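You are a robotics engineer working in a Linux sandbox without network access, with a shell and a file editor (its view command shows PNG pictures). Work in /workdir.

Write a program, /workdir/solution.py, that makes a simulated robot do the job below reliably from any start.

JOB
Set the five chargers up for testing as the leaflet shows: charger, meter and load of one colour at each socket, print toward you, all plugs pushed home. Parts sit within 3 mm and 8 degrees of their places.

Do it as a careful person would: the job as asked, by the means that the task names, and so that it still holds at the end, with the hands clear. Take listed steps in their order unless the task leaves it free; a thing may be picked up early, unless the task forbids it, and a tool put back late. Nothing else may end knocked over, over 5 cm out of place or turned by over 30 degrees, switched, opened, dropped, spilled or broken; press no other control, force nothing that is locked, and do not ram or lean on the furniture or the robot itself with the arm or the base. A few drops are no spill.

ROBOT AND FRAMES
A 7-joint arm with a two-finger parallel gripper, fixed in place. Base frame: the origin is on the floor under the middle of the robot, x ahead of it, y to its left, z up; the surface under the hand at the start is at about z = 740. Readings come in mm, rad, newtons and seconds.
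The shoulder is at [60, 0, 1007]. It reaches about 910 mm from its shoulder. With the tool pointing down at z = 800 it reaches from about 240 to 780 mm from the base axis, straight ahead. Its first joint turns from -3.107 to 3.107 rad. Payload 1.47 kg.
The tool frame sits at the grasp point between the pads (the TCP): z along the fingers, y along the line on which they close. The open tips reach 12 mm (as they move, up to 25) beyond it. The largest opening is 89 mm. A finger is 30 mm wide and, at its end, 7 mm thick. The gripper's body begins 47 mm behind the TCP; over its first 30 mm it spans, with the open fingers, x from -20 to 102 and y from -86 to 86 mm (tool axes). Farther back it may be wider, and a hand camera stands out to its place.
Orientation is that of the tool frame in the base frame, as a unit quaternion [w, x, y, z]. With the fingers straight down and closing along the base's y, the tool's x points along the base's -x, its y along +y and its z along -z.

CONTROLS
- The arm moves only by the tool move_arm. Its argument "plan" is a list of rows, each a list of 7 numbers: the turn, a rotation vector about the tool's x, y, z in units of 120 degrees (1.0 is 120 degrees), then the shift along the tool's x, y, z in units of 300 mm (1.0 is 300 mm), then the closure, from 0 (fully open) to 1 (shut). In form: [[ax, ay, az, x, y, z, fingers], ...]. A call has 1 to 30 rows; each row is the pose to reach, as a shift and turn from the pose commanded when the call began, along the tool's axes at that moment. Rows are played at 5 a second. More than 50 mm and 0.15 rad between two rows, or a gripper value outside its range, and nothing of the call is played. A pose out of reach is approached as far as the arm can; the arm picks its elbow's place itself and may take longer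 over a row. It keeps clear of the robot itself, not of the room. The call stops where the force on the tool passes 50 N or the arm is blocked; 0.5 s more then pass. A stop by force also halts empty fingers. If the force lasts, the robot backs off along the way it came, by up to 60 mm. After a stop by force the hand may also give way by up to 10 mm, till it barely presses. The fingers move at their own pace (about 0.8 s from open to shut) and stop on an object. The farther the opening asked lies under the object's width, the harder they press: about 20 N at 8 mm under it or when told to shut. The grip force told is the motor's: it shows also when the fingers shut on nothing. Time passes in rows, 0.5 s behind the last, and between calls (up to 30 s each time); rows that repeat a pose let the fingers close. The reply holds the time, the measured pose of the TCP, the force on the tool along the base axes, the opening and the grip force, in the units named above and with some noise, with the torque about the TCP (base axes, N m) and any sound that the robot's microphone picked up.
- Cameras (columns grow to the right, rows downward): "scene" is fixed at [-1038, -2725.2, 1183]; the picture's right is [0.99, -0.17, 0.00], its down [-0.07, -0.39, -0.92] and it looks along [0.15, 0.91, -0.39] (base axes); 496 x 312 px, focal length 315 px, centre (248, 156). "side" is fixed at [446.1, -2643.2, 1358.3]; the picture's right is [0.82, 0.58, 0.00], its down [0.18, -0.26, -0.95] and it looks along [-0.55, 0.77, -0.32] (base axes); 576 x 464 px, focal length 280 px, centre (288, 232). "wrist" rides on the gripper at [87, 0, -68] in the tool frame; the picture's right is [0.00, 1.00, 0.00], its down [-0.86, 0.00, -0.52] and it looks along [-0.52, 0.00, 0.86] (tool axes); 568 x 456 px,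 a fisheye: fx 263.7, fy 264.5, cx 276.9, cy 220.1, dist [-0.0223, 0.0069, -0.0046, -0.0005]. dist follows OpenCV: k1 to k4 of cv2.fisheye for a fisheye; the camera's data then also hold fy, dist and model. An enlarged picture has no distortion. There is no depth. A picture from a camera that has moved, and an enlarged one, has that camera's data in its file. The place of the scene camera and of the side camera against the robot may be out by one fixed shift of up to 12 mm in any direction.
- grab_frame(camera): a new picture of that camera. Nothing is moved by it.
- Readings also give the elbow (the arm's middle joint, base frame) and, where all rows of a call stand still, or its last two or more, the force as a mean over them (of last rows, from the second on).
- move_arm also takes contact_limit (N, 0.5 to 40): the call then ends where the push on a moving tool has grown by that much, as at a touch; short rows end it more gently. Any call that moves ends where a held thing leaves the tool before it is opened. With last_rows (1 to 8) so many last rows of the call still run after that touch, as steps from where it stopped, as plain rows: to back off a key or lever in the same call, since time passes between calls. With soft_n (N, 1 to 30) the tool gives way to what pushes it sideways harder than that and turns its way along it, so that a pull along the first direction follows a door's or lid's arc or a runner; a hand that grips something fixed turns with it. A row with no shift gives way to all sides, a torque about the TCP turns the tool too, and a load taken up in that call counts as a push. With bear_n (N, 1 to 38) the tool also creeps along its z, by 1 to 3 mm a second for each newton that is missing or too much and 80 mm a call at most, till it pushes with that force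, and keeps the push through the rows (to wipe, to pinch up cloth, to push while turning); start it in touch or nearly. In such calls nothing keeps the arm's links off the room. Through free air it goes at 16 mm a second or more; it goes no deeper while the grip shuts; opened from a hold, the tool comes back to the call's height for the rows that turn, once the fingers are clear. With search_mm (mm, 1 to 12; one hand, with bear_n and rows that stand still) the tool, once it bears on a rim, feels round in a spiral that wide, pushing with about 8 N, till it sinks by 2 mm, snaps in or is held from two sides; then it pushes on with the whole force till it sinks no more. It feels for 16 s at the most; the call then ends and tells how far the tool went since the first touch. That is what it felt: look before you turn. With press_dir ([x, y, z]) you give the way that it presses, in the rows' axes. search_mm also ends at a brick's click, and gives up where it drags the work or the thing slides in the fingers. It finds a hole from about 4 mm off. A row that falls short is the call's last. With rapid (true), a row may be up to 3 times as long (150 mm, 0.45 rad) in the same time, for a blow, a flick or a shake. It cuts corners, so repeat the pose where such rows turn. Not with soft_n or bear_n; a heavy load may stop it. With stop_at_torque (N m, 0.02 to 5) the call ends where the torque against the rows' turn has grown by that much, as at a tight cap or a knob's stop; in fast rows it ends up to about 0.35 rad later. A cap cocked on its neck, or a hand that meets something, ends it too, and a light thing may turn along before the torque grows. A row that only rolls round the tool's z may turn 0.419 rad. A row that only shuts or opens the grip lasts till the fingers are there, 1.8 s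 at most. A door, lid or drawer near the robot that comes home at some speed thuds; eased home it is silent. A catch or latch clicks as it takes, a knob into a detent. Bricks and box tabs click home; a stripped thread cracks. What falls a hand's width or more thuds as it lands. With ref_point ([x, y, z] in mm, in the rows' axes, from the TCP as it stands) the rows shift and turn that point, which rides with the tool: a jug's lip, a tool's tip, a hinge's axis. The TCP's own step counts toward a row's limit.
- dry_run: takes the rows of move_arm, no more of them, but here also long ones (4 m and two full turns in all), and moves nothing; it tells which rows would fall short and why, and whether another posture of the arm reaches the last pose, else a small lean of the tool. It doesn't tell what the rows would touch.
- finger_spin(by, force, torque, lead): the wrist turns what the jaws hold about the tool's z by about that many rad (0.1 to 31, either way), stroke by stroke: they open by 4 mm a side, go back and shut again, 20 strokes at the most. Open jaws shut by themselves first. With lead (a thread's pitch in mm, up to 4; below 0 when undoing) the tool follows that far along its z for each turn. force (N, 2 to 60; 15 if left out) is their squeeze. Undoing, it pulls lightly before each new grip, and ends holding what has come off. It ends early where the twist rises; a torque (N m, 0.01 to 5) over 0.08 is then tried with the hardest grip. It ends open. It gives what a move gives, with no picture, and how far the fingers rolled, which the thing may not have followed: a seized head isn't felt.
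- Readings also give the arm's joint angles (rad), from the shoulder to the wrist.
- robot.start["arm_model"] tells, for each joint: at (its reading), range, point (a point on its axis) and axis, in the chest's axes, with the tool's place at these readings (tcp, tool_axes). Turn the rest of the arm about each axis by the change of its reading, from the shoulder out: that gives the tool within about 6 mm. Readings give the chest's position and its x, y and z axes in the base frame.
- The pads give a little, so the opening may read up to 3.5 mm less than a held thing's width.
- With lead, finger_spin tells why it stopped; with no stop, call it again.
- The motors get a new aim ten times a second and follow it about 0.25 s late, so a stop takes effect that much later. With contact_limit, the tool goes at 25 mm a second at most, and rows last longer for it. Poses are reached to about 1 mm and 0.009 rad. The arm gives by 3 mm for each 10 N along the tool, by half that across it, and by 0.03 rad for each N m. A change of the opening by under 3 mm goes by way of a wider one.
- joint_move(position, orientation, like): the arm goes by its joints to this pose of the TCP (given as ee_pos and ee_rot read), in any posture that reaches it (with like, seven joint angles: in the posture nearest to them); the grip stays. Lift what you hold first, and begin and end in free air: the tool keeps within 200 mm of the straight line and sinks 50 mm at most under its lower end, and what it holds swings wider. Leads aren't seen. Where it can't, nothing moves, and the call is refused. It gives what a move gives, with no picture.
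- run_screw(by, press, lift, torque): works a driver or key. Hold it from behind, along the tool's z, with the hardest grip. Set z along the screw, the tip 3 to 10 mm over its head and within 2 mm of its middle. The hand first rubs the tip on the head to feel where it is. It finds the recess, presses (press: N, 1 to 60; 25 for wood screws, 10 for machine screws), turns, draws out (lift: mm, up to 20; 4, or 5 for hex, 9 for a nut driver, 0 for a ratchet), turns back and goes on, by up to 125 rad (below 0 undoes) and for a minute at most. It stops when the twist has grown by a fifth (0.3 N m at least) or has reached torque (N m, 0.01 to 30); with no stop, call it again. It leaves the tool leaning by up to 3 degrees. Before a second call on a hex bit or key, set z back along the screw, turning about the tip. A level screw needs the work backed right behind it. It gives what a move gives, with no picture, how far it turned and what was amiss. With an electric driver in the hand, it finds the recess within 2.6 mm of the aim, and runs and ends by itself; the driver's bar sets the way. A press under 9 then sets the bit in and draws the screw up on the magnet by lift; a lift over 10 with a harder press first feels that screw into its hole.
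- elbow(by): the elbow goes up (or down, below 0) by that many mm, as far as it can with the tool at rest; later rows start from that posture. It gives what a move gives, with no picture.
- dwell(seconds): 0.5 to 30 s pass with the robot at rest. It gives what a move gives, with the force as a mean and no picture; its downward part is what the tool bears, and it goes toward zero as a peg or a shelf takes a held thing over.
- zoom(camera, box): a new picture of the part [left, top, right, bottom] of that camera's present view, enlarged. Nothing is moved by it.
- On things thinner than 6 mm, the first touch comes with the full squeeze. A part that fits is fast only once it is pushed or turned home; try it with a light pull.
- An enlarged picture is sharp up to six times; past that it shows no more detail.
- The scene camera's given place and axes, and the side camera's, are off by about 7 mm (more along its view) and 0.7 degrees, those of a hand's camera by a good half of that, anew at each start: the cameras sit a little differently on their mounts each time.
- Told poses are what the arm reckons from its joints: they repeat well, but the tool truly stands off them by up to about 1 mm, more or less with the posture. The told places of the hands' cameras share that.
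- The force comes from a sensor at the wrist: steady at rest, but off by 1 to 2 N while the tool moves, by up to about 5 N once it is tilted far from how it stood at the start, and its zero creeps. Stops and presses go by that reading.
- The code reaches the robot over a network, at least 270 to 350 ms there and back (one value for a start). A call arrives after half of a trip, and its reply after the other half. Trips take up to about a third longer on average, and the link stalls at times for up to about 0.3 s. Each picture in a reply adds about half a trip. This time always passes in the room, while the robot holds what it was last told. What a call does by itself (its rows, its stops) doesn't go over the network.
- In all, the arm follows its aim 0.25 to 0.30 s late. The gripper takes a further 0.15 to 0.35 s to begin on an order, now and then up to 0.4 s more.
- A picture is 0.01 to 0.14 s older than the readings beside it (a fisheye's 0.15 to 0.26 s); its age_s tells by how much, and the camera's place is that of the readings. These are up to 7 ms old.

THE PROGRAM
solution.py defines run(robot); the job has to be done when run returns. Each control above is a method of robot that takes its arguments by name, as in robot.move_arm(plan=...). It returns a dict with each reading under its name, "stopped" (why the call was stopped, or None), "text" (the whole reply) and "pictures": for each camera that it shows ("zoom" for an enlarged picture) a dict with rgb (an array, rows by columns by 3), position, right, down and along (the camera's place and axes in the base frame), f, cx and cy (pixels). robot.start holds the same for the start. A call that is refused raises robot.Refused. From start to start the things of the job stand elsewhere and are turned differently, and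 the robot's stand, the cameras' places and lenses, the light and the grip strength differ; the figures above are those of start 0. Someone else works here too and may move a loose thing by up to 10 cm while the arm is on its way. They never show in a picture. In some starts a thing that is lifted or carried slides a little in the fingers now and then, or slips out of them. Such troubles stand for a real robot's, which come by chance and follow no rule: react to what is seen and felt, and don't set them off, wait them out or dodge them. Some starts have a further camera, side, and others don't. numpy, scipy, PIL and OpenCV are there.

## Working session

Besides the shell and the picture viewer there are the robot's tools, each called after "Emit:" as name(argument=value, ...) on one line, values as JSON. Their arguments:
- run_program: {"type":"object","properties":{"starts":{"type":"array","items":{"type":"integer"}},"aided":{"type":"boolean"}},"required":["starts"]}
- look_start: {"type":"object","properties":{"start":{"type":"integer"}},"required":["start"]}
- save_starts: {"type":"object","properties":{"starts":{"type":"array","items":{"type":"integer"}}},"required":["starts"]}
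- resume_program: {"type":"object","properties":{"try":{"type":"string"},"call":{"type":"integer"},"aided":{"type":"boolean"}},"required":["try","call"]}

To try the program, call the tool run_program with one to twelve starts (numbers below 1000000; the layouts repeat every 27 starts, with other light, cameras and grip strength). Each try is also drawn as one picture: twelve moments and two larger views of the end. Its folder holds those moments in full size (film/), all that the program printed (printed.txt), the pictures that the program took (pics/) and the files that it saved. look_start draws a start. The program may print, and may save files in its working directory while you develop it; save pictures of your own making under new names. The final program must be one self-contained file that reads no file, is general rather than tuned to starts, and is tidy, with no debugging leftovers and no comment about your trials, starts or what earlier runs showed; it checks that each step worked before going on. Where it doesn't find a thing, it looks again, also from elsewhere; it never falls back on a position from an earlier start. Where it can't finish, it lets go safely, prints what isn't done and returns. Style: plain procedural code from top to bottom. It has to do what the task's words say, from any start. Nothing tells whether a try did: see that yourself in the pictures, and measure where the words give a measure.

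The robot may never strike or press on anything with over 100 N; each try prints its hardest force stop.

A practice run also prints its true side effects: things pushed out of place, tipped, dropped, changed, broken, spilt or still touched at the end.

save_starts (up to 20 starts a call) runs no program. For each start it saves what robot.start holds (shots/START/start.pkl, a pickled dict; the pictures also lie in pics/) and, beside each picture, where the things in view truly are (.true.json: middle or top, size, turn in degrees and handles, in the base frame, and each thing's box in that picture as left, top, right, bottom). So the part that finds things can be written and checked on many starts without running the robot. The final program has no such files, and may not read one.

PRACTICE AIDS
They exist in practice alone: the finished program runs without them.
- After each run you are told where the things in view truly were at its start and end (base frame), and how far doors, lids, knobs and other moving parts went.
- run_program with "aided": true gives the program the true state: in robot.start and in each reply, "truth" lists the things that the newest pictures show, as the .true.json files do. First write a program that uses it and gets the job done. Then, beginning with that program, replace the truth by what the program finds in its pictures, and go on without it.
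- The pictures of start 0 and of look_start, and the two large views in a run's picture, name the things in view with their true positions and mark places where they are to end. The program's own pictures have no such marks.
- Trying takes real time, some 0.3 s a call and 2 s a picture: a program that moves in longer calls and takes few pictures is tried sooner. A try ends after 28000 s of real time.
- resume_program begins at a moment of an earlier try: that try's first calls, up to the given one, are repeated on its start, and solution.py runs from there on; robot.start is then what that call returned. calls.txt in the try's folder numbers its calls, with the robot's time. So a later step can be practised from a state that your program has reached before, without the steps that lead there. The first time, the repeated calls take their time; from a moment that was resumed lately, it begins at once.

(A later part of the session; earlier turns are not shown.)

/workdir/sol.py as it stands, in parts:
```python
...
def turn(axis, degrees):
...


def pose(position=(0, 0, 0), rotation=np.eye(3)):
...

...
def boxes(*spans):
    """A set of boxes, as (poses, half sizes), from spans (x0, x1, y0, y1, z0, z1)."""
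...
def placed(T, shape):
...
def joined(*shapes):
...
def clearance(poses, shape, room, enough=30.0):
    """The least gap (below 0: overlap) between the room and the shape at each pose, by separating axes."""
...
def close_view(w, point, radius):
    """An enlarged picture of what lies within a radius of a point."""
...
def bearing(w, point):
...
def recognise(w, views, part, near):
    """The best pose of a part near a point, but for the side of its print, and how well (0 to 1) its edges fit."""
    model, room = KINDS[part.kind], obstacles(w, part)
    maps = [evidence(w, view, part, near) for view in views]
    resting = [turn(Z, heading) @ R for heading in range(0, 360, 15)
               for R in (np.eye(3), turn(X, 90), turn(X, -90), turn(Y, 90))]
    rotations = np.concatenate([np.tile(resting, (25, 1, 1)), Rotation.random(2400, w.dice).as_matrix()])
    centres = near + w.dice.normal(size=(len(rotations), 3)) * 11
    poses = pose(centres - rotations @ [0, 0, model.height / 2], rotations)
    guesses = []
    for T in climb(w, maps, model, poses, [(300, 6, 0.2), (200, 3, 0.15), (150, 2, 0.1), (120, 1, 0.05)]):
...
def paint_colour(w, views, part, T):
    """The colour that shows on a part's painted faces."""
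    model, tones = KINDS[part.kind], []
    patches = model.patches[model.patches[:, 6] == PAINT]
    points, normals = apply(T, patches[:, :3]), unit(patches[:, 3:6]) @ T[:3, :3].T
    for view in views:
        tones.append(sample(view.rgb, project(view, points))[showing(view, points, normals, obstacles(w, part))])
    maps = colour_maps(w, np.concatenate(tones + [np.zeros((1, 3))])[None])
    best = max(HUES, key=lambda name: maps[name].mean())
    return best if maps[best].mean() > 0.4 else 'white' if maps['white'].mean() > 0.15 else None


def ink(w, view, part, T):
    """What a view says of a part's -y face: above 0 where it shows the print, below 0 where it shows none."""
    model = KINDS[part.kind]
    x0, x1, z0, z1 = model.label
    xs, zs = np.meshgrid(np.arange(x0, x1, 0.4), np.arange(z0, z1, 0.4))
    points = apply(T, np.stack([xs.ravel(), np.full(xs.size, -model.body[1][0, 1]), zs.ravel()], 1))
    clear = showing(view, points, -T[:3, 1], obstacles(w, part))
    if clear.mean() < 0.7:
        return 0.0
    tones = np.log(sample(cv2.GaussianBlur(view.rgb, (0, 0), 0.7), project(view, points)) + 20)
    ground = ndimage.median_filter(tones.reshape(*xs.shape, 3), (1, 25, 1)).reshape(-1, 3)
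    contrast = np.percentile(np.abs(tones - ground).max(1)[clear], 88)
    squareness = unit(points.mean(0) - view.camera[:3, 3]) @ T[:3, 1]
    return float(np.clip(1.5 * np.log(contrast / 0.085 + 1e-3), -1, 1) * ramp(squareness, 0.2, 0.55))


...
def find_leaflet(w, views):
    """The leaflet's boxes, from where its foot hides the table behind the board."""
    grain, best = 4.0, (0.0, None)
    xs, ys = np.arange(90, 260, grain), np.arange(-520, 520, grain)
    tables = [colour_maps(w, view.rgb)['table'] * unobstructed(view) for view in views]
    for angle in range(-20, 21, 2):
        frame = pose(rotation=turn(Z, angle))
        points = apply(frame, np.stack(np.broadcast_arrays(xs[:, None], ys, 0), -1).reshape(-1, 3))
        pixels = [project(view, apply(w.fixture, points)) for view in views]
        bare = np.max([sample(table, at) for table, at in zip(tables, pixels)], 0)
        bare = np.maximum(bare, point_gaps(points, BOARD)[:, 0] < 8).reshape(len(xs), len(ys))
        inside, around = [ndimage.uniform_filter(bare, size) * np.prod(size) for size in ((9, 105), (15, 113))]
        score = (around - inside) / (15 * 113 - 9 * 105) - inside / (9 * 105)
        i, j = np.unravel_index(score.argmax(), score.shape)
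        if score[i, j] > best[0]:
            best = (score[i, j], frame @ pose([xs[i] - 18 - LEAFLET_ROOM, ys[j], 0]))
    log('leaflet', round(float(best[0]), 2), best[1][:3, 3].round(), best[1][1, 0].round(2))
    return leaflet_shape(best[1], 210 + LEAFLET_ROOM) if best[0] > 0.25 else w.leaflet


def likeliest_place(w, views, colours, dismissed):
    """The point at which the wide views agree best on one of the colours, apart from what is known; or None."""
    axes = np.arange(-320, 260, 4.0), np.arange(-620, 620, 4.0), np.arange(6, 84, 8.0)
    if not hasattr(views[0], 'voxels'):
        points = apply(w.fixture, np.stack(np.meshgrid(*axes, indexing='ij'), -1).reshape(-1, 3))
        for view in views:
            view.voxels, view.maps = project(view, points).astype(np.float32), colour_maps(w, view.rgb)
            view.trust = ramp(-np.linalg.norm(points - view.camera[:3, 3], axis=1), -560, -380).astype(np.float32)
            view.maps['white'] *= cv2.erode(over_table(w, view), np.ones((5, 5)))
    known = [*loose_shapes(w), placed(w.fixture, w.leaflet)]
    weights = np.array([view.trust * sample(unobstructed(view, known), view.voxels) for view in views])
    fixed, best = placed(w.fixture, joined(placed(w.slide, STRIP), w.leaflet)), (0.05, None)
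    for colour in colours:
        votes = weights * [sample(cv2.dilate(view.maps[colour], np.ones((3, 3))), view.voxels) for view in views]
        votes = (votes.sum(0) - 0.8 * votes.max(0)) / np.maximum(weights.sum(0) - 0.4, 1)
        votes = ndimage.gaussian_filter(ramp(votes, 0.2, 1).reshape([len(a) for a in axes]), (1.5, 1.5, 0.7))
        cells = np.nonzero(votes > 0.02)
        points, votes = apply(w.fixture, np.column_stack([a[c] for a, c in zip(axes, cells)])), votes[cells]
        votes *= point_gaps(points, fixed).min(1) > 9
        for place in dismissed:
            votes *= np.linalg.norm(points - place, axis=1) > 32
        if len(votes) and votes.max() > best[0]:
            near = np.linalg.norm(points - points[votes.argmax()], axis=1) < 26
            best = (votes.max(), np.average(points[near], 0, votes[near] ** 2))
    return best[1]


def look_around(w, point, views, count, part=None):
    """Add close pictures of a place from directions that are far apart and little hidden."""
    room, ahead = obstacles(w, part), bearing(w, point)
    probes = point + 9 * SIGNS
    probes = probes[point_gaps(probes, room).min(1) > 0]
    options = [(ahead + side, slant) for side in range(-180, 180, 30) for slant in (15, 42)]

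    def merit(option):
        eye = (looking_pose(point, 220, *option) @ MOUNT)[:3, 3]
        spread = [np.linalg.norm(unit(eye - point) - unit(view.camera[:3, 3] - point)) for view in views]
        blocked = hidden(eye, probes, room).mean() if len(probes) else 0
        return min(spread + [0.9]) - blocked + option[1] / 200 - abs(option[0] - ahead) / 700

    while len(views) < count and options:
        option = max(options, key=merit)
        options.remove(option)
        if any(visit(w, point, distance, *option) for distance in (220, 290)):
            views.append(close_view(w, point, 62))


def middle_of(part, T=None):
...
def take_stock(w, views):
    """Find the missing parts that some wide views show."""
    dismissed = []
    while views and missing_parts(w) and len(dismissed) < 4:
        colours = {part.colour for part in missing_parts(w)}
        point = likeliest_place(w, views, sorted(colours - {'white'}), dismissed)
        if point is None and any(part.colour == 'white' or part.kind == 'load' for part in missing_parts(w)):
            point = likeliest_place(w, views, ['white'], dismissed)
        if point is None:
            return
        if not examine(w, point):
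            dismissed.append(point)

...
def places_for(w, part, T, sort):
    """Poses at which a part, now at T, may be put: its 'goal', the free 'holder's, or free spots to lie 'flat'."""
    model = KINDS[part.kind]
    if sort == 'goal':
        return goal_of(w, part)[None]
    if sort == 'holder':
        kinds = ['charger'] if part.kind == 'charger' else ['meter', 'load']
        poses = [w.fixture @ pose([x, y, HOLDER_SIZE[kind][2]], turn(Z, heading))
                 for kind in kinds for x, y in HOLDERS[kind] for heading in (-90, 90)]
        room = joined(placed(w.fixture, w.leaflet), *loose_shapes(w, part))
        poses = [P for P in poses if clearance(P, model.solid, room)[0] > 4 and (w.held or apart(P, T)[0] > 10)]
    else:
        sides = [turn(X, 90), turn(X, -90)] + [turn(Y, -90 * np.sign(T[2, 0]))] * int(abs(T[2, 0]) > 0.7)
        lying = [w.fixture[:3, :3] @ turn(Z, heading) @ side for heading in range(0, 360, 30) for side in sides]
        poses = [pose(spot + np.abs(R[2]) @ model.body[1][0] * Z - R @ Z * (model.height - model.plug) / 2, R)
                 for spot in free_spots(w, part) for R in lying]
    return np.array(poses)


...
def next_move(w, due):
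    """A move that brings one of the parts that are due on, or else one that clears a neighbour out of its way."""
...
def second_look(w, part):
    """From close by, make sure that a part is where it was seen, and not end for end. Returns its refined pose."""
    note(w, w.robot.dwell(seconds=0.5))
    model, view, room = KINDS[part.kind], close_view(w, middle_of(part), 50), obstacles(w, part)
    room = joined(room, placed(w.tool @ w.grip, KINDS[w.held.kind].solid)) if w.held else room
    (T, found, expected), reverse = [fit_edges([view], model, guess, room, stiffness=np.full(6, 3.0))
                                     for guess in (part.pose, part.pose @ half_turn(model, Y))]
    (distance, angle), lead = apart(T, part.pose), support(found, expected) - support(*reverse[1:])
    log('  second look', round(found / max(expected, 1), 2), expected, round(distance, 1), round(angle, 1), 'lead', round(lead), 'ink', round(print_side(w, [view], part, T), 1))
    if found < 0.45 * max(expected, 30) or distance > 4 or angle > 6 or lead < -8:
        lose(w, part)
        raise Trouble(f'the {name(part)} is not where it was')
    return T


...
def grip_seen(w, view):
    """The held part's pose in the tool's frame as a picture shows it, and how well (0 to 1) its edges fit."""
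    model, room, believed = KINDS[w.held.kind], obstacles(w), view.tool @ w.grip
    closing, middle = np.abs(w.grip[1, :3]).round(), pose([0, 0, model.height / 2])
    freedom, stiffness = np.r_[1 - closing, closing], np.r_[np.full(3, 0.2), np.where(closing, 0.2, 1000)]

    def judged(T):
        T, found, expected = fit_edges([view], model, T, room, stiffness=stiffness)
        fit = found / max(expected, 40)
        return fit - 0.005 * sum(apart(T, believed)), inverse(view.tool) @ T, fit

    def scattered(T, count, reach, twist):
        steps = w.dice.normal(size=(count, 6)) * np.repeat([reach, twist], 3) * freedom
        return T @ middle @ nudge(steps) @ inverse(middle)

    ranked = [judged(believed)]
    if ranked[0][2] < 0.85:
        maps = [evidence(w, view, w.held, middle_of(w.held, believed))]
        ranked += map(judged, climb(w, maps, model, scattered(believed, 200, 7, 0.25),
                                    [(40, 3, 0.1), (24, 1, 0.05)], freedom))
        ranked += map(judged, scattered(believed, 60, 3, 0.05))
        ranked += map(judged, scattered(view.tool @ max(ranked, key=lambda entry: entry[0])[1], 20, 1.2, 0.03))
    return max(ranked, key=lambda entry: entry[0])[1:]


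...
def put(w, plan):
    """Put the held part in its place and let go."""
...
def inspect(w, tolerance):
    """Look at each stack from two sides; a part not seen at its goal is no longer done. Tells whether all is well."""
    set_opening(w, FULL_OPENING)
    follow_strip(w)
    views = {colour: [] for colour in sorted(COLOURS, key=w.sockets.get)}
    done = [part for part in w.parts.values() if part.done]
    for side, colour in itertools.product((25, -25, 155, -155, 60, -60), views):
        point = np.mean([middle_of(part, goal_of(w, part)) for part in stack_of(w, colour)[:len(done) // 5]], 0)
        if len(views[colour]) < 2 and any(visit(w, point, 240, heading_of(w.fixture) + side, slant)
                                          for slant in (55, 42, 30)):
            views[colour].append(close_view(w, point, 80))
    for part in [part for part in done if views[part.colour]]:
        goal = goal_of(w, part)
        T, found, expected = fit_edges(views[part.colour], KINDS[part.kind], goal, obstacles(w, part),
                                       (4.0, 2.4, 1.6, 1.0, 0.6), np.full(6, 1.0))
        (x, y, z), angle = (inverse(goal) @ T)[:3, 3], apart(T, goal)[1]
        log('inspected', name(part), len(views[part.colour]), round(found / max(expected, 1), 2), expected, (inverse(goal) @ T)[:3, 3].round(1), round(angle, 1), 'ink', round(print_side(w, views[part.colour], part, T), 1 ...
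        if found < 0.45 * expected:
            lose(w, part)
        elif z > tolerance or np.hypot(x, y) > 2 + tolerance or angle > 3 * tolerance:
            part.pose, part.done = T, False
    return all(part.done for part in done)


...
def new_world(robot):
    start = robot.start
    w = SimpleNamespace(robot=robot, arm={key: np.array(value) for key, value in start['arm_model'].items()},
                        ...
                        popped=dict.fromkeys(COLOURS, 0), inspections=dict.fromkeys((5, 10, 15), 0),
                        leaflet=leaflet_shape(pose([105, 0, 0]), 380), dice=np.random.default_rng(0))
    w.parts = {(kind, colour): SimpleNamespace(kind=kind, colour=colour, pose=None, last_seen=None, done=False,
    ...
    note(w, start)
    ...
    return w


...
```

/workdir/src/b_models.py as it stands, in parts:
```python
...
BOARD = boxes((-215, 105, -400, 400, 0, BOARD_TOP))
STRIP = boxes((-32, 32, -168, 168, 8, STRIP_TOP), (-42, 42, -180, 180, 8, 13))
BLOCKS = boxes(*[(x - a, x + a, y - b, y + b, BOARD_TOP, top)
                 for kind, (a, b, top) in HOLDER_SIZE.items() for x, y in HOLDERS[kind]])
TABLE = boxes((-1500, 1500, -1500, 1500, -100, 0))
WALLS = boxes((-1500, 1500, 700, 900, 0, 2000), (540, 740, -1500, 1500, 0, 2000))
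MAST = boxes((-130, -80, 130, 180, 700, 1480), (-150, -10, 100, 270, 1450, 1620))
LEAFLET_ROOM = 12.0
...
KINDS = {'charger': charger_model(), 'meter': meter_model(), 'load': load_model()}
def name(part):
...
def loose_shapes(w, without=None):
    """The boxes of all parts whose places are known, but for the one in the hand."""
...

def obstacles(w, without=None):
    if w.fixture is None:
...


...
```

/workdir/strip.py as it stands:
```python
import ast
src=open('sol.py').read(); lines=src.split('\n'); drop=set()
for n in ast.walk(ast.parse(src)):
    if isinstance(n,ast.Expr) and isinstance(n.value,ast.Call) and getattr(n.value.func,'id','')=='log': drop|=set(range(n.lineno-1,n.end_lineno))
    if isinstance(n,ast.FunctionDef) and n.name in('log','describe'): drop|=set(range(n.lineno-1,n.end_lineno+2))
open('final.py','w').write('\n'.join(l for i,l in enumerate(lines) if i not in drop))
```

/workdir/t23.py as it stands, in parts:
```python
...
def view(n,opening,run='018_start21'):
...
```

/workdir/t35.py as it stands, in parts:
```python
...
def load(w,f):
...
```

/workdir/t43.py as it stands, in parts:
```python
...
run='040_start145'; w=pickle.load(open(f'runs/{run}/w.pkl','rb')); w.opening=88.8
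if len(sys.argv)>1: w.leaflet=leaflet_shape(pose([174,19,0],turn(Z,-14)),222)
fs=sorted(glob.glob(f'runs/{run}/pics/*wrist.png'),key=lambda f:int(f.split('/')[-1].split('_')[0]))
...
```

```bash
cd /workdir && cat > ed.py <<'E'
def edit(p,*pairs):
    s=open(p).read()
    for a,b in pairs:
        assert s.count(a)==1,(p,a,s.count(a))
        s=s.replace(a,b)
    open(p,'w').write(s)
E
python3 - <<'E'
from ed import edit
s=open('src/b_models.py').read(); a=s.index('def obstacles')
s=s[:a]+'''def obstacles(w, without=None, margin=LEAFLET_ROOM):
    """What the arm has to keep off, with a margin round the leaflet, whose place is known only roughly."""
    if w.fixture is None:
        return joined(placed(pose([0, 0, w.table + 100]), TABLE), MAST)
    fixed = joined(TABLE, BOARD, placed(w.slide, STRIP), BLOCKS, WALLS, (w.leaflet[0], w.leaflet[1] + margin))
    return joined(placed(w.fixture, fixed), MAST, *loose_shapes(w, without))


def scenery(w, without=None):
    """What may hide or bear a part."""
    return obstacles(w, without, 0.0)


def leaflet_shape(foot, half_width):
    """The leaning leaflet as a row of slabs, from the pose of the middle of its lower edge."""
    cuts = np.linspace(-half_width, half_width, 4)
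    return placed(foot @ pose(rotation=turn(Y, 26)), boxes(*[(0, 76, a, b, 0, 303) for a, b in zip(cuts, cuts[1:])]))
'''
open('src/b_models.py','w').write(s)
edit('src/f_find.py',("xs[i] - 18 - LEAFLET_ROOM","xs[i] - 18"),("leaflet_shape(best[1], 210 + LEAFLET_ROOM)","leaflet_shape(best[1], 210)"),
("room, ahead = obstacles(w, part), bearing(w, point)","room, ahead = scenery(w), bearing(w, point)"),
("def look_around(w, point, views, count, part=None):","def look_around(w, point, views, count):"),
("""    known = [*loose_shapes(w), placed(w.fixture, w.leaflet)]
""","""    known = [*loose_shapes(w), placed(w.fixture, (w.leaflet[0], w.leaflet[1] + [0, LEAFLET_ROOM, LEAFLET_ROOM]))]
"""),
("len(dismissed) < 4:","len(dismissed) < 4 + 2 * w.stalls:"))
edit('src/z_main.py',("leaflet_shape(pose([105, 0, 0]), 380)","leaflet_shape(pose([117, 0, 0]), 368)"))
edit('src/e_see.py',("KINDS[part.kind], obstacles(w, part)","KINDS[part.kind], scenery(w, part)"),("normals, obstacles(w, part))","normals, scenery(w, part))"),("-T[:3, 1], obstacles(w, part))","-T[:3, 1], scenery(w, part))"))
edit('src/h_act.py',("close_view(w, middle_of(part), 50), obstacles(w, part)","close_view(w, middle_of(part), 50), scenery(w, part)"),("KINDS[w.held.kind], obstacles(w), view.tool","KINDS[w.held.kind], scenery(w), view.tool"),("goal, obstacles(w, part),\n","goal, scenery(w, part),\n"))
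edit('src/g_plan.py',("room = joined(placed(w.fixture, w.leaflet), *loose_shapes(w, part))","room = joined(placed(w.fixture, w.leaflet), *loose_shapes(w, part))"))
edit('t43.py',("leaflet_shape(pose([174,19,0],turn(Z,-14)),222)","leaflet_shape(pose([174,19,0],turn(Z,-14))@pose([12,0,0]),210)"))
E
grep -n "look_around(" src/*.py; ./build.sh; timeout 300 python3 t43.py new; cat > t44.py <<'E'
import sys,numpy as np,sol,time,pickle
from sol import *
from t38 import put
w=pickle.load(open('runs/040_start145/w.pkl','rb')); w.leaflet=leaflet_shape(pose([174,19,0],turn(Z,-14))@pose([12,0,0]),210)
part=w.parts['meter','blue']
for z in ([-.37,.93,0],[.37,-.93,0],[-.6,.8,0],[.6,-.8,0]):
    put(w,part,[154,9,7],z,[0,0,-1]); t=time.time()
    p=next_move(w,[part]); print(z,clearance(part.pose,KINDS['meter'].solid,placed(w.fixture,w.leaflet)),p and (name(p.part),p.sort,p.cost,p.family.width),time.time()-t,flush=True)
E
timeout 400 python3 t44.py
```

```text
src/f_find.py:114:def look_around(w, point, views, count):
src/f_find.py:174:        look_around(w, point, views, count)
168 ['712_', '715_', '718_', '738_', '741_', '744_', '747_', '750_', '753_', '756_', '759_', '762_', '765_', '768_', '771_', '794_', '797_', '800_', '803_', '806_']
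true [153.84   9.14   6.4 ]
[146.39  21.48  13.43]
[134.95  21.65  46.83]
[152.42 -12.14   8.9 ]

[144.9   21.    13.48]
[127.25  16.19  51.42]
[109.26  12.16  77.8 ]
[141.17 -11.58  23.5 ]

[-0.37, 0.93, 0] [4.65] ('blue meter', 'goal', np.float64(4.125285741025733), np.float64(24.0)) 2.3444395065307617
[0.37, -0.93, 0] [4.65] ('blue meter', 'flat', np.float64(5.700552350857471), np.float64(24.0)) 26.514564990997314
[-0.6, 0.8, 0] [0.33] ('blue meter', 'holder', np.float64(5.735807521813247), np.float64(24.0)) 9.425071001052856
[0.6, -0.8, 0] [2.02] ('blue meter', 'flat', np.float64(4.059714430144152), np.float64(24.0)) 26.595134496688843
```

View /workdir/v/m1.png

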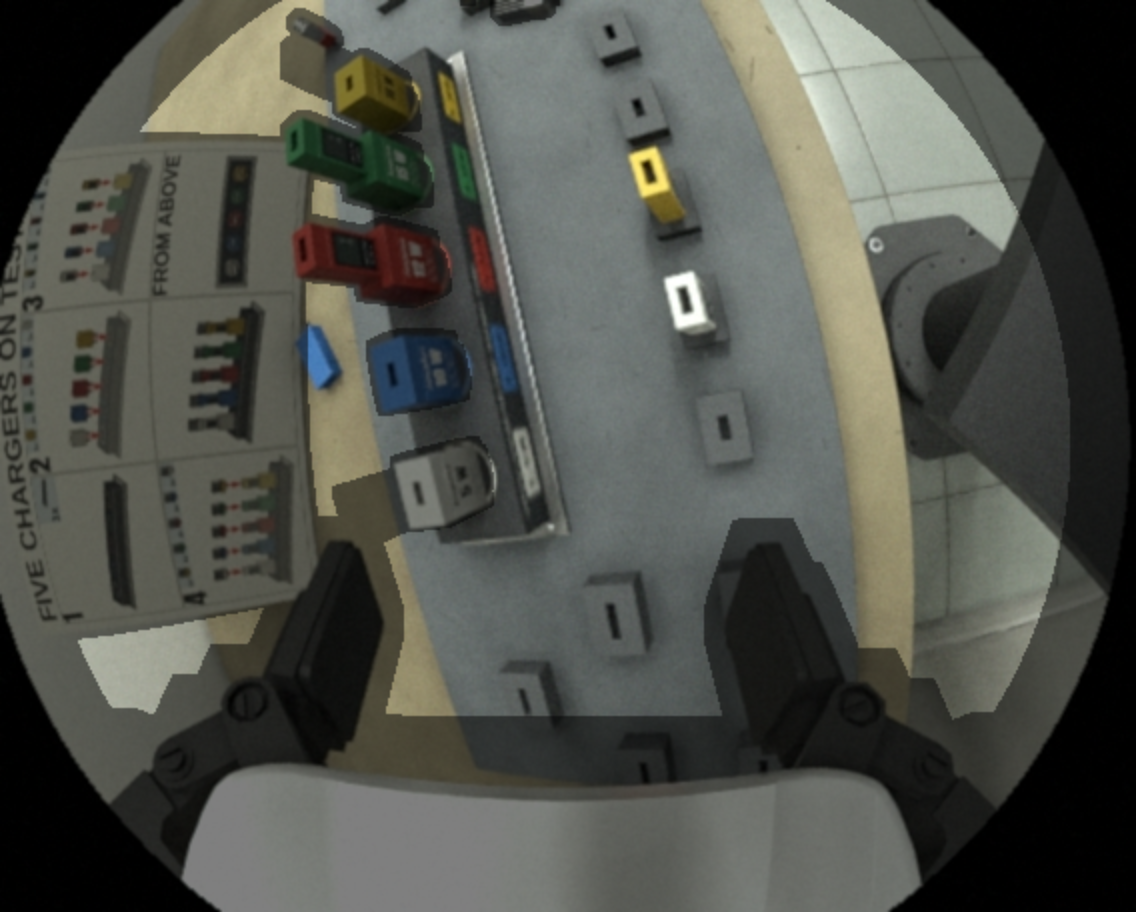

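```bash
cd /workdir; ls; cat solution.py; cat build.sh; wc -l src/*.py sol.py final.py
```

```text
__pycache__
base.py
build.sh
ctx.sh
dev.py
ds.py
ed.py
exp_head.py
final.py
jm.pkl
jm2.pkl
lay.py
mont.py
pics
pics_of.py
runs
sheet.py
shots
sol.py
solution.py
src
src_032
start0
strip.py
stub.py
stub_old.py
stub_push.py
summ.sh
t1.py
t10.py
t11.py
t12.py
t13.py
t14.py
t15.py
t16.py
t17.py
t18.py
t19.py
t2.py
t20.py
t21.py
t22.py
t23.py
t24.py
t25.py
t26.py
t27.py
t28.py
t29.py
t3.py
t30.py
t31.py
t32.py
t33.py
t34.py
t35.py
t36.py
t37.py
t38.py
t39.py
t4.py
t40.py
t41.py
t42.py
t43.py
t44.py
t5.py
t6.py
t7.py
t8.py
t9.py
tr.py
truth_list.py
v
import sys; sys.path.insert(0,'/workdir')
import dev
def run(robot):
    dev.harness(robot,setbacks=9,watch=lambda w,name:name=='zoom' and any(p.moves for p in w.parts.values()))
#!/bin/bash
cd /workdir; cat src/*.py > sol.py
python3 strip.py
   144 src/a_geom.py
   133 src/b_models.py
   310 src/c_arm.py
   202 src/d_cam.py
   246 src/e_see.py
   206 src/f_find.py
   199 src/g_plan.py
   319 src/h_act.py
   142 src/z_main.py
  1901 sol.py
  1869 final.py
  5671 total
```

```bash
cd /workdir; ./build.sh; cat strip.py; cat dev.py; cat summ.sh
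```

```text
import ast
src=open('sol.py').read(); lines=src.split('\n'); drop=set()
for n in ast.walk(ast.parse(src)):
    if isinstance(n,ast.Expr) and isinstance(n.value,ast.Call) and getattr(n.value.func,'id','')=='log': drop|=set(range(n.lineno-1,n.end_lineno))
    if isinstance(n,ast.FunctionDef) and n.name in('log','describe'): drop|=set(range(n.lineno-1,n.end_lineno+2))
open('final.py','w').write('\n'.join(l for i,l in enumerate(lines) if i not in drop))
"""Development harness: traces calls, and (aided) true movements."""
import sys; sys.path.insert(0,'/workdir')
import time,pickle,re,resource,traceback
import numpy as np
class Abort(Exception): pass
class Proxy:
    limit=3400
    def __init__(s,robot,log,watch):
        s.r,s.log,s.start,s.Refused=robot,log,robot.start,robot.Refused
        s.aided='truth' in robot.start; s.true={}; s.n=0; s.watch=watch
        s.tr=open('trace.txt','w'); s.seen(robot.start,quiet=True)
    def seen(s,reply,quiet=False):
        for t in reply.get('truth') or []:
            if not isinstance(t,dict) or 'centre' not in t: continue
            old=s.true.get(t['name']); new=(*t['centre'],t.get('yaw',0),t.get('tilt',0))
            if old and not quiet and (np.abs(np.subtract(old[:3],new[:3])).max()>0.9 or abs((old[3]-new[3]+180)%360-180)>1.5 or abs(old[4]-new[4])>1.5):
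                print('      TRUE',t['name'],old,'->',new,file=s.tr,flush=True)
                s.true[t['name']]=new
            if not old: s.true[t['name']]=new
    def __getattr__(s,name):
        f=getattr(s.r,name)
        def call(**kw):
            args={k:v for k,v in kw.items() if k not in('plan','position','orientation','like','press_dir')}
            if 'plan' in kw: args['rows']=len(kw['plan']); args['to']=[round(v*300,1) for v in kw['plan'][-1][3:6]]+[round(kw['plan'][-1][6],2)]
            if 'like' in kw: args['like']=np.round(kw['like'],2).tolist()
            try: r=f(**kw)
            except s.Refused as e:
                print('   REFUSED',name,args,e,file=s.tr,flush=True); raise
            s.n+=1
            heard=re.search(r'heard.*',r['text'])
            print(s.n,r.get('t'),name,args,r.get('ee_pos'),r.get('ee_rot'),r.get('joint angles') if name=='joint_move' else '',r.get('force'),r.get('width'),(r.get('stopped') or '')[:70],heard.group(0) if heard else '',file=s.tr,flush=True)
            s.seen(r)
            if (r.get('t') or 0)>s.limit: raise Abort('time')
            if s.aided and s.watch(name):
                s.n+=1; s.seen(s.r.grab_frame(camera='scene'))
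            return r
        return call
def harness(robot,main=None,setbacks=6,watch=lambda w,name:False):
    import sol
    t0=time.time(); keep={}; old=sol.new_world
    lines=open('log.txt','w')
    def log(*a):
        print(*a,file=lines,flush=True); print('#',*a,file=proxy.tr,flush=True)
    def nw(r):
        keep['w']=old(r); return keep['w']
    proxy=Proxy(robot,log,lambda name:watch(keep.get('w'),name))
    sol.new_world,sol.log=nw,log
    count=[0]
    def pr(*a):
        log('PRINT',*a); print(' '.join(map(str,a))[:150]); count[0]+=1
        if count[0]>setbacks: raise Abort('setbacks')
    sol.print=pr
    try: (main or sol.run)(proxy)
    except Abort as e: log('ABORT',e); print('ABORT',e)
    except Exception: log(traceback.format_exc()); raise
    finally:
        print('real',round(time.time()-t0),'cpu',round(time.process_time()),'MB',resource.getrusage(resource.RUSAGE_SELF).ru_maxrss//1024)
        if 'w' in keep:
            w=keep['w']; w.robot=None; w.reply={k:v for k,v in w.reply.items() if k!='pictures'}
            try: pickle.dump(w,open('w.pkl','wb'))
            except Exception as e: print(e)
#!/bin/bash
# summary of a batch
for d in /workdir/runs/$1_*; do echo "== $(basename $d) $(tail -1 $d/printed.txt | cut -c1-60) pops $(grep -c 'heard.*pop' $d/trace.txt) thuds $(grep -c 'heard.*thud' $d/trace.txt) moves $(grep -c '^[0-9]* .* -> ' $d/log.txt) searches $(grep -c searched $d/log.txt) refused $(grep -c '^refused' $d/log.txt)"; grep "PRINT\|ABORT\|Error\|stalled\|^nothing\|fastened" $d/log.txt | cut -c1-130; done
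```

Emit:
run_program(starts=[149,150,151,152,153,154,155,158])

```text
start 149: the program ran to its end; ended at 1605 s after 799 calls; force stops 0; side effects: none; picture: runs/041_start149/film.png
truly, at the start (base frame, mm): white wall charger middle [465.0, 184.0, 760.0], turned 67.0 degrees; blue wall charger middle [352.0, 348.0, 752.0], turned -89.0 degrees; red wall charger middle [438.0, 120.0, 782.0], turned -90.0 degrees; green wall charger middle [395.0, 186.0, 760.0], turned -44.0 degrees; yellow wall charger middle [297.0, 228.0, 760.0], turned -53.0 degrees; white usb meter middle [353.0, -50.0, 782.0], turned -90.0 degrees; blue usb meter middle [353.0, -180.0, 782.0], turned -90.0 degrees; red usb meter middle [353.0, -245.0, 782.0], turned -90.0 degrees; green usb meter middle [353.0, 15.0, 782.0], turned -90.0 degrees; yellow usb meter middle [353.0, -115.0, 782.0], turned -90.0 degrees; white test load middle [272.0, -325.0, 764.0], turned 17.0 degrees; blue test load middle [326.0, -441.0, 772.0], turned -18.0 degrees; red test load middle [532.0, -359.0, 772.0], turned -63.0 degrees; green test load middle [453.0, -522.0, 764.0], turned -40.0 degrees; yellow test load middle [410.0, -297.0, 772.0], turned 92.0 degrees; black test strip middle [503.0, -115.0, 769.0], turned -90.0 degrees
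truly, at the end (base frame, mm): white wall charger middle [503.0, 13.0, 804.0], turned -90.0 degrees; blue wall charger middle [503.0, -51.0, 804.0], turned -90.0 degrees; red wall charger middle [503.0, -115.0, 803.0], turned -90.0 degrees; green wall charger middle [503.0, -179.0, 804.0], turned -90.0 degrees; yellow wall charger middle [503.0, -243.0, 804.0], turned -90.0 degrees; white usb meter middle [503.0, 13.0, 856.0], turned -90.0 degrees; blue usb meter middle [503.0, -51.0, 856.0], turned -90.0 degrees; red usb meter middle [503.0, -115.0, 856.0], turned -90.0 degrees; green usb meter middle [503.0, -179.0, 857.0], turned -90.0 degrees; yellow usb meter middle [503.0, -243.0, 857.0], turned -90.0 degrees; white test load middle [503.0, 13.0, 901.0], turned -90.0 degrees; blue test load middle [503.0, -51.0, 901.0], turned -90.0 degrees; red test load middle [503.0, -115.0, 901.0], turned -90.0 degrees; green test load middle [503.0, -179.0, 901.0], turned -90.0 degrees; yellow test load middle [503.0, -243.0, 901.0], turned -89.0 degrees; black test strip middle [503.0, -115.0, 769.0], turned -90.0 degrees
All five stacks are set up.
real 2154 cpu 133 MB 343

start 150: the program ran to its end; ended at 2783 s after 1388 calls; force stops 0; side effects: none; picture: runs/041_start150/film.png
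truly, at the start (base frame, mm): white wall charger middle [324.0, 622.0, 757.0], turned -147.0 degrees; blue wall charger middle [77.0, 633.0, 752.0], turned -110.0 degrees; red wall charger middle [278.0, 519.0, 760.0], turned -39.0 degrees; green wall charger middle [214.0, 415.0, 770.0], turned -177.0 degrees; yellow wall charger middle [90.0, 540.0, 769.0], turned 60.0 degrees; white usb meter middle [285.0, 285.0, 782.0], turned -45.0 degrees; blue usb meter middle [377.0, 193.0, 782.0], turned -45.0 degrees; red usb meter middle [423.0, 147.0, 782.0], turned -45.0 degrees; green usb meter middle [239.0, 331.0, 782.0], turned -45.0 degrees; yellow usb meter middle [331.0, 239.0, 782.0], turned -45.0 degrees; white test load middle [449.0, 86.0, 772.0], turned -2.0 degrees; blue test load middle [536.0, -45.0, 772.0], turned -168.0 degrees; red test load middle [692.0, 182.0, 772.0], turned 100.0 degrees; yellow test load middle [595.0, 87.0, 763.0], turned 128.0 degrees; grey test board middle [398.0, 306.0, 754.0], turned -45.0 degrees; black test strip middle [437.0, 345.0, 769.0], turned -45.0 degrees
truly, at the end (base frame, mm): white wall charger middle [346.0, 436.0, 804.0], turned -45.0 degrees; blue wall charger middle [392.0, 390.0, 804.0], turned -45.0 degrees; red wall charger middle [438.0, 345.0, 804.0], turned -45.0 degrees; green wall charger middle [483.0, 300.0, 804.0], turned -45.0 degrees; yellow wall charger middle [528.0, 254.0, 804.0], turned -45.0 degrees; white usb meter middle [346.0, 436.0, 856.0], turned -45.0 degrees; blue usb meter middle [392.0, 390.0, 856.0], turned -45.0 degrees; red usb meter middle [438.0, 345.0, 856.0], turned -45.0 degrees; green usb meter middle [483.0, 300.0, 856.0], turned -45.0 degrees; yellow usb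 meter middle [528.0, 255.0, 856.0], turned -45.0 degrees; white test load middle [346.0, 436.0, 901.0], turned -45.0 degrees; blue test load middle [392.0, 390.0, 901.0], turned -45.0 degrees; red test load middle [438.0, 345.0, 901.0], turned -45.0 degrees; green test load middle [483.0, 300.0, 901.0], turned -45.0 degrees; yellow test load middle [528.0, 255.0, 901.0], turned -45.0 degrees; grey test board middle [398.0, 306.0, 754.0], turned -45.0 degrees
Setback: the blue charger could not be brought to a place.
Setback: the green charger is not where it was.
All five stacks are set up.
real 3302 cpu 361 MB 561

start 151: the program ran to its end; ended at 1795 s after 883 calls; force stops 0; side effects: none; picture: runs/041_start151/film.png
truly, at the start (base frame, mm): white wall charger middle [289.0, 676.0, 760.0], turned 146.0 degrees; blue wall charger middle [228.0, 621.0, 771.0], turned -95.0 degrees; red wall charger middle [300.0, 438.0, 760.0], turned 129.0 degrees; green wall charger middle [226.0, 352.0, 760.0], turned 4.0 degrees; yellow wall charger middle [63.0, 516.0, 760.0], turned -166.0 degrees; white usb meter middle [320.0, 320.0, 782.0], turned -45.0 degrees; blue usb meter middle [412.0, 228.0, 782.0], turned -45.0 degrees; red usb meter middle [458.0, 182.0, 782.0], turned -45.0 degrees; green usb meter middle [274.0, 366.0, 782.0], turned -45.0 degrees; yellow usb meter middle [366.0, 274.0, 782.0], turned -45.0 degrees; white test load middle [498.0, 71.0, 772.0], turned 134.0 degrees; blue test load middle [675.0, -35.0, 764.0], turned -46.0 degrees; red test load middle [663.0, 134.0, 772.0], turned -19.0 degrees; green test load middle [636.0, 81.0, 772.0], turned -11.0 degrees; yellow test load middle [571.0, 147.0,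 772.0], turned -75.0 degrees
truly, at the end (base frame, mm): white wall charger middle [382.0, 471.0, 804.0], turned -45.0 degrees; blue wall charger middle [427.0, 426.0, 804.0], turned -45.0 degrees; red wall charger middle [473.0, 380.0, 804.0], turned -45.0 degrees; green wall charger middle [518.0, 335.0, 804.0], turned -45.0 degrees; yellow wall charger middle [563.0, 290.0, 804.0], turned -45.0 degrees; white usb meter middle [382.0, 471.0, 856.0], turned -45.0 degrees; blue usb meter middle [427.0, 426.0, 857.0], turned -45.0 degrees; red usb meter middle [472.0, 381.0, 856.0], turned -44.0 degrees; green usb meter middle [518.0, 335.0, 857.0], turned -45.0 degrees; yellow usb meter middle [563.0, 290.0, 857.0], turned -44.0 degrees; white test load middle [382.0, 471.0, 901.0], turned -45.0 degrees; blue test load middle [427.0, 426.0, 901.0], turned -45.0 degrees; red test load middle [472.0, 381.0, 901.0], turned -44.0 degrees; green test load middle [518.0, 335.0, 901.0], turned -45.0 degrees; yellow test load middle [563.0, 290.0, 901.0], turned -45.0 degrees; grey test board middle [434.0, 342.0, 754.0], turned -45.0 degrees
All five stacks are set up.
real 2390 cpu 215 MB 357

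start 152: the program ran to its end; ended at 2034 s after 943 calls; force stops 0; side effects: none; picture: runs/041_start152/film.png
truly, at the start (base frame, mm): white wall charger middle [257.0, 609.0, 760.0], turned 33.0 degrees; red wall charger middle [223.0, 537.0, 760.0], turned -98.0 degrees; green wall charger middle [146.0, 475.0, 760.0], turned -134.0 degrees; white usb meter middle [250.0, 320.0, 782.0], turned -45.0 degrees; blue usb meter middle [342.0, 228.0, 782.0], turned -45.0 degrees; red usb meter middle [388.0, 182.0, 782.0], turned -45.0 degrees; green usb meter middle [204.0, 366.0, 782.0], turned -45.0 degrees; yellow usb meter middle [296.0, 274.0, 782.0], turned -45.0 degrees; white test load middle [499.0, 64.0, 772.0], turned 85.0 degrees; blue test load middle [637.0, 32.0, 764.0], turned -145.0 degrees; red test load middle [693.0, 187.0, 772.0], turned 179.0 degrees; green test load middle [644.0, 111.0, 772.0], turned -148.0 degrees; yellow test load middle [559.0, 176.0, 772.0], turned -128.0 degrees
truly, at the end (base frame, mm): white wall charger middle [311.0, 471.0, 804.0], turned -45.0 degrees; blue wall charger middle [356.0, 426.0, 804.0], turned -45.0 degrees; red wall charger middle [402.0, 381.0, 804.0], turned -45.0 degrees; green wall charger middle [447.0, 335.0, 803.0], turned -45.0 degrees; yellow wall charger middle [492.0, 290.0, 804.0], turned -45.0 degrees; white usb meter middle [311.0, 471.0, 857.0], turned -45.0 degrees; blue usb meter middle [356.0, 425.0, 856.0], turned -45.0 degrees; red usb meter middle [401.0, 381.0, 856.0], turned -46.0 degrees; green usb meter middle [447.0, 335.0, 856.0], turned -45.0 degrees; yellow usb meter middle [492.0, 291.0, 857.0], turned -44.0 degrees; white test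 load middle [311.0, 471.0, 901.0], turned -45.0 degrees; blue test load middle [356.0, 425.0, 900.0], turned -45.0 degrees; red test load middle [401.0, 381.0, 901.0], turned -45.0 degrees; green test load middle [447.0, 335.0, 901.0], turned -45.0 degrees; yellow test load middle [491.0, 292.0, 901.0], turned -45.0 degrees; grey test board middle [363.0, 342.0, 754.0], turned -45.0 degrees
truly, parts that move: mailer front wall turns from 90 (shut) to 0 (open) degrees: 0 at the start, 0 to 0 on the way, 0 at the end
Setback: the blue load slipped out of the fingers.
All five stacks are set up.
real 2619 cpu 283 MB 357

start 153: the program ran to its end; ended at 1975 s after 904 calls; force stops 0; side effects: none; picture: runs/041_start153/film.png
truly, at the start (base frame, mm): white wall charger middle [233.0, 675.0, 760.0], turned -131.0 degrees; red wall charger middle [257.0, 572.0, 760.0], turned -34.0 degrees; green wall charger middle [145.0, 470.0, 760.0], turned -55.0 degrees; white usb meter middle [356.0, 356.0, 782.0], turned -45.0 degrees; blue usb meter middle [448.0, 264.0, 782.0], turned -45.0 degrees; red usb meter middle [494.0, 218.0, 782.0], turned -45.0 degrees; green usb meter middle [310.0, 402.0, 782.0], turned -45.0 degrees; yellow usb meter middle [402.0, 310.0, 782.0], turned -45.0 degrees; white test load middle [516.0, 173.0, 772.0], turned 57.0 degrees; blue test load middle [717.0, 67.0, 755.0], turned -73.0 degrees; red test load middle [794.0, 334.0, 755.0], turned 76.0 degrees; green test load middle [713.0, 160.0, 772.0], turned 140.0 degrees; yellow test load middle [668.0, 204.0, 772.0], turned 70.0 degrees; grey test board middle [469.0, 377.0, 754.0], turned -45.0 degrees; black test strip middle [508.0, 416.0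, 769.0], turned -45.0 degrees
truly, at the end (base frame, mm): white wall charger middle [417.0, 507.0, 804.0], turned -45.0 degrees; blue wall charger middle [462.0, 461.0, 804.0], turned -45.0 degrees; red wall charger middle [508.0, 416.0, 804.0], turned -45.0 degrees; green wall charger middle [553.0, 370.0, 804.0], turned -45.0 degrees; yellow wall charger middle [599.0, 325.0, 803.0], turned -45.0 degrees; white usb meter middle [417.0, 507.0, 856.0], turned -45.0 degrees; blue usb meter middle [462.0, 461.0, 856.0], turned -44.0 degrees; red usb meter middle [508.0, 416.0, 856.0], turned -45.0 degrees; green usb meter middle [553.0, 370.0, 856.0], turned -45.0 degrees; yellow usb meter middle [599.0, 325.0, 856.0], turned -45.0 degrees; white test load middle [417.0, 507.0, 901.0], turned -44.0 degrees; blue test load middle [462.0, 461.0, 901.0], turned -45.0 degrees; red test load middle [507.0, 416.0, 901.0], turned -46.0 degrees; green test load middle [553.0, 370.0, 901.0], turned -45.0 degrees; yellow test load middle [599.0, 325.0, 901.0], turned -45.0 degrees; grey test board middle [469.0, 377.0, 754.0], turned -45.0 degrees
All five stacks are set up.
real 2689 cpu 337 MB 344

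start 154: the program ran to its end; ended at 1961 s after 995 calls; force stops 1, the hardest at 74 N; side effects: none; picture: runs/041_start154/film.png
truly, at the start (base frame, mm): white wall charger middle [220.0, 688.0, 760.0], turned 144.0 degrees; blue wall charger middle [154.0, 650.0, 766.0], turned 170.0 degrees; red wall charger middle [162.0, 527.0, 781.0], turned 107.0 degrees; green wall charger middle [90.0, 367.0, 757.0], turned -16.0 degrees; yellow wall charger middle [-6.0, 515.0, 760.0], turned -159.0 degrees; white usb meter middle [250.0, 320.0, 782.0], turned -45.0 degrees; blue usb meter middle [342.0, 228.0, 782.0], turned -45.0 degrees; red usb meter middle [387.0, 182.0, 782.0], turned -45.0 degrees; green usb meter middle [204.0, 366.0, 782.0], turned -45.0 degrees; yellow usb meter middle [296.0, 274.0, 782.0], turned -45.0 degrees; white test load middle [555.0, 97.0, 772.0], turned 171.0 degrees; blue test load middle [627.0, -4.0, 764.0], turned -158.0 degrees; red test load middle [723.0, 178.0, 772.0], turned -71.0 degrees; green test load middle [684.0, 57.0, 764.0], turned 99.0 degrees; yellow test load middle [574.0, 174.0, 772.0], turned -95.0 degrees; black test strip middle [402.0, 380.0, 769.0], turned -45.0 degrees
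truly, at the end (base frame, mm): white wall charger middle [311.0, 471.0, 804.0], turned -45.0 degrees; blue wall charger middle [357.0, 426.0, 804.0], turned -45.0 degrees; red wall charger middle [402.0, 381.0, 803.0], turned -45.0 degrees; green wall charger middle [447.0, 336.0, 804.0], turned -45.0 degrees; yellow wall charger middle [493.0, 290.0, 804.0], turned -45.0 degrees; white usb meter middle [312.0, 471.0, 857.0], turned -45.0 degrees; blue usb meter middle [357.0, 426.0, 856.0], turned -46.0 degrees; red usb meter middle [402.0, 381.0, 856.0], turned -45.0 degrees; green usb meter middle [447.0, 336.0, 856.0], turned -45.0 degrees; yellow usb meter middle [493.0, 290.0, 856.0], turned -45.0 degrees; white test load middle [312.0, 471.0, 901.0], turned -45.0 degrees; blue test load middle [357.0, 426.0, 901.0], turned -45.0 degrees; red test load middle [402.0, 381.0, 901.0], turned -45.0 degrees; green test load middle [447.0, 336.0, 901.0], turned -45.0 degrees; yellow test load middle [493.0, 290.0, 901.0], turned -45.0 degrees; grey test board middle [364.0, 342.0, 754.0], turned -45.0 degrees
Setback: a move was stopped: the force on the tool passed its limit at 74 N (the readings are from after the stop); the commanded pose is now the meas
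Setback: the red charger is not where it was.
Setback: the blue meter is not where it was.
All five stacks are set up.
real 2484 cpu 168 MB 351

start 155: the program ran to its end; ended at 2376 s after 1248 calls; force stops 0; side effects: none; picture: runs/041_start155/film.png
truly, at the start (base frame, mm): white wall charger middle [270.0, 462.0, 760.0], turned 98.0 degrees; blue wall charger middle [204.0, 486.0, 782.0], turned -45.0 degrees; red wall charger middle [302.0, 331.0, 760.0], turned 167.0 degrees; green wall charger middle [225.0, 417.0, 760.0], turned -164.0 degrees; white usb meter middle [356.0, 214.0, 782.0], turned -45.0 degrees; blue usb meter middle [448.0, 122.0, 782.0], turned -45.0 degrees; red usb meter middle [494.0, 76.0, 782.0], turned -45.0 degrees; green usb meter middle [310.0, 260.0, 782.0], turned -45.0 degrees; yellow usb meter middle [402.0, 168.0, 782.0], turned -45.0 degrees; white test load middle [539.0, -11.0, 772.0], turned -135.0 degrees; blue test load middle [602.0, -153.0, 764.0], turned 4.0 degrees; red test load middle [731.0, 13.0, 772.0], turned -129.0 degrees; green test load middle [790.0, -74.0, 764.0], turned 51.0 degrees; yellow test load middle [612.0, 9.0, 762.0], turned -31.0 degrees; grey test board middle [469.0, 235.0, 754.0], turned -45.0 degrees; black test strip middle [508.0, 274.0, 769.0], turned -45.0 degrees
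truly, at the end (base frame, mm): white wall charger middle [417.0, 365.0, 804.0], turned -45.0 degrees; blue wall charger middle [463.0, 319.0, 804.0], turned -45.0 degrees; red wall charger middle [508.0, 274.0, 804.0], turned -45.0 degrees; green wall charger middle [553.0, 229.0, 804.0], turned -45.0 degrees; yellow wall charger middle [599.0, 184.0, 804.0], turned -45.0 degrees; white usb meter middle [417.0, 365.0, 856.0], turned -44.0 degrees; blue usb meter middle [463.0, 319.0, 856.0], turned -45.0 degrees; red usb meter middle [508.0, 274.0, 856.0], turned -45.0 degrees; green usb meter middle [553.0, 229.0, 856.0], turned -45.0 degrees; yellow usb meter middle [598.0, 184.0, 856.0], turned -45.0 degrees; white test load middle [417.0, 365.0, 901.0], turned -45.0 degrees; blue test load middle [463.0, 319.0, 901.0], turned -45.0 degrees; red test load middle [508.0, 274.0, 901.0], turned -45.0 degrees; green test load middle [553.0, 229.0, 901.0], turned -45.0 degrees; yellow test load middle [598.0, 184.0, 901.0], turned -45.0 degrees; black test strip middle [508.0, 275.0, 769.0], turned -45.0 degrees
Setback: the yellow load is not where it was.
All five stacks are set up.
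real 2876 cpu 205 MB 563

start 158: the program ran to its end; ended at 1790 s after 826 calls; force stops 0; side effects: none; picture: runs/041_start158/film.png
truly, at the start (base frame, mm): white wall charger middle [302.0, 669.0, 760.0], turned -60.0 degrees; red wall charger middle [225.0, 536.0, 782.0], turned -45.0 degrees; green wall charger middle [220.0, 455.0, 760.0], turned -12.0 degrees; white usb meter middle [285.0, 356.0, 782.0], turned -45.0 degrees; blue usb meter middle [377.0, 264.0, 782.0], turned -45.0 degrees; red usb meter middle [423.0, 218.0, 782.0], turned -45.0 degrees; green usb meter middle [239.0, 402.0, 782.0], turned -45.0 degrees; yellow usb meter middle [331.0, 310.0, 782.0], turned -45.0 degrees; white test load middle [477.0, 100.0, 772.0], turned 38.0 degrees; blue test load middle [517.0, 35.0, 772.0], turned 30.0 degrees; red test load middle [693.0, 245.0, 772.0], turned -1.0 degrees; green test load middle [610.0, 94.0, 772.0], turned 146.0 degrees; yellow test load middle [599.0, 186.0, 772.0], turned 131.0 degrees
truly, at the end (base frame, mm): white wall charger middle [347.0, 507.0, 804.0], turned -45.0 degrees; blue wall charger middle [392.0, 462.0, 804.0], turned -45.0 degrees; red wall charger middle [437.0, 417.0, 803.0], turned -45.0 degrees; green wall charger middle [483.0, 371.0, 803.0], turned -45.0 degrees; yellow wall charger middle [528.0, 325.0, 804.0], turned -45.0 degrees; white usb meter middle [347.0, 507.0, 856.0], turned -45.0 degrees; blue usb meter middle [392.0, 462.0, 856.0], turned -45.0 degrees; red usb meter middle [437.0, 416.0, 856.0], turned -45.0 degrees; green usb meter middle [483.0, 371.0, 856.0], turned -46.0 degrees; yellow usb meter middle [528.0, 325.0, 856.0], turned -46.0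 degrees; white test load middle [347.0, 507.0, 901.0], turned -45.0 degrees; blue test load middle [392.0, 461.0, 901.0], turned -45.0 degrees; red test load middle [437.0, 416.0, 901.0], turned -46.0 degrees; green test load middle [483.0, 371.0, 901.0], turned -46.0 degrees; yellow test load middle [529.0, 325.0, 901.0], turned -46.0 degrees; grey test board middle [398.0, 377.0, 754.0], turned -45.0 degrees
All five stacks are set up.
real 2411 cpu 251 MB 341
```

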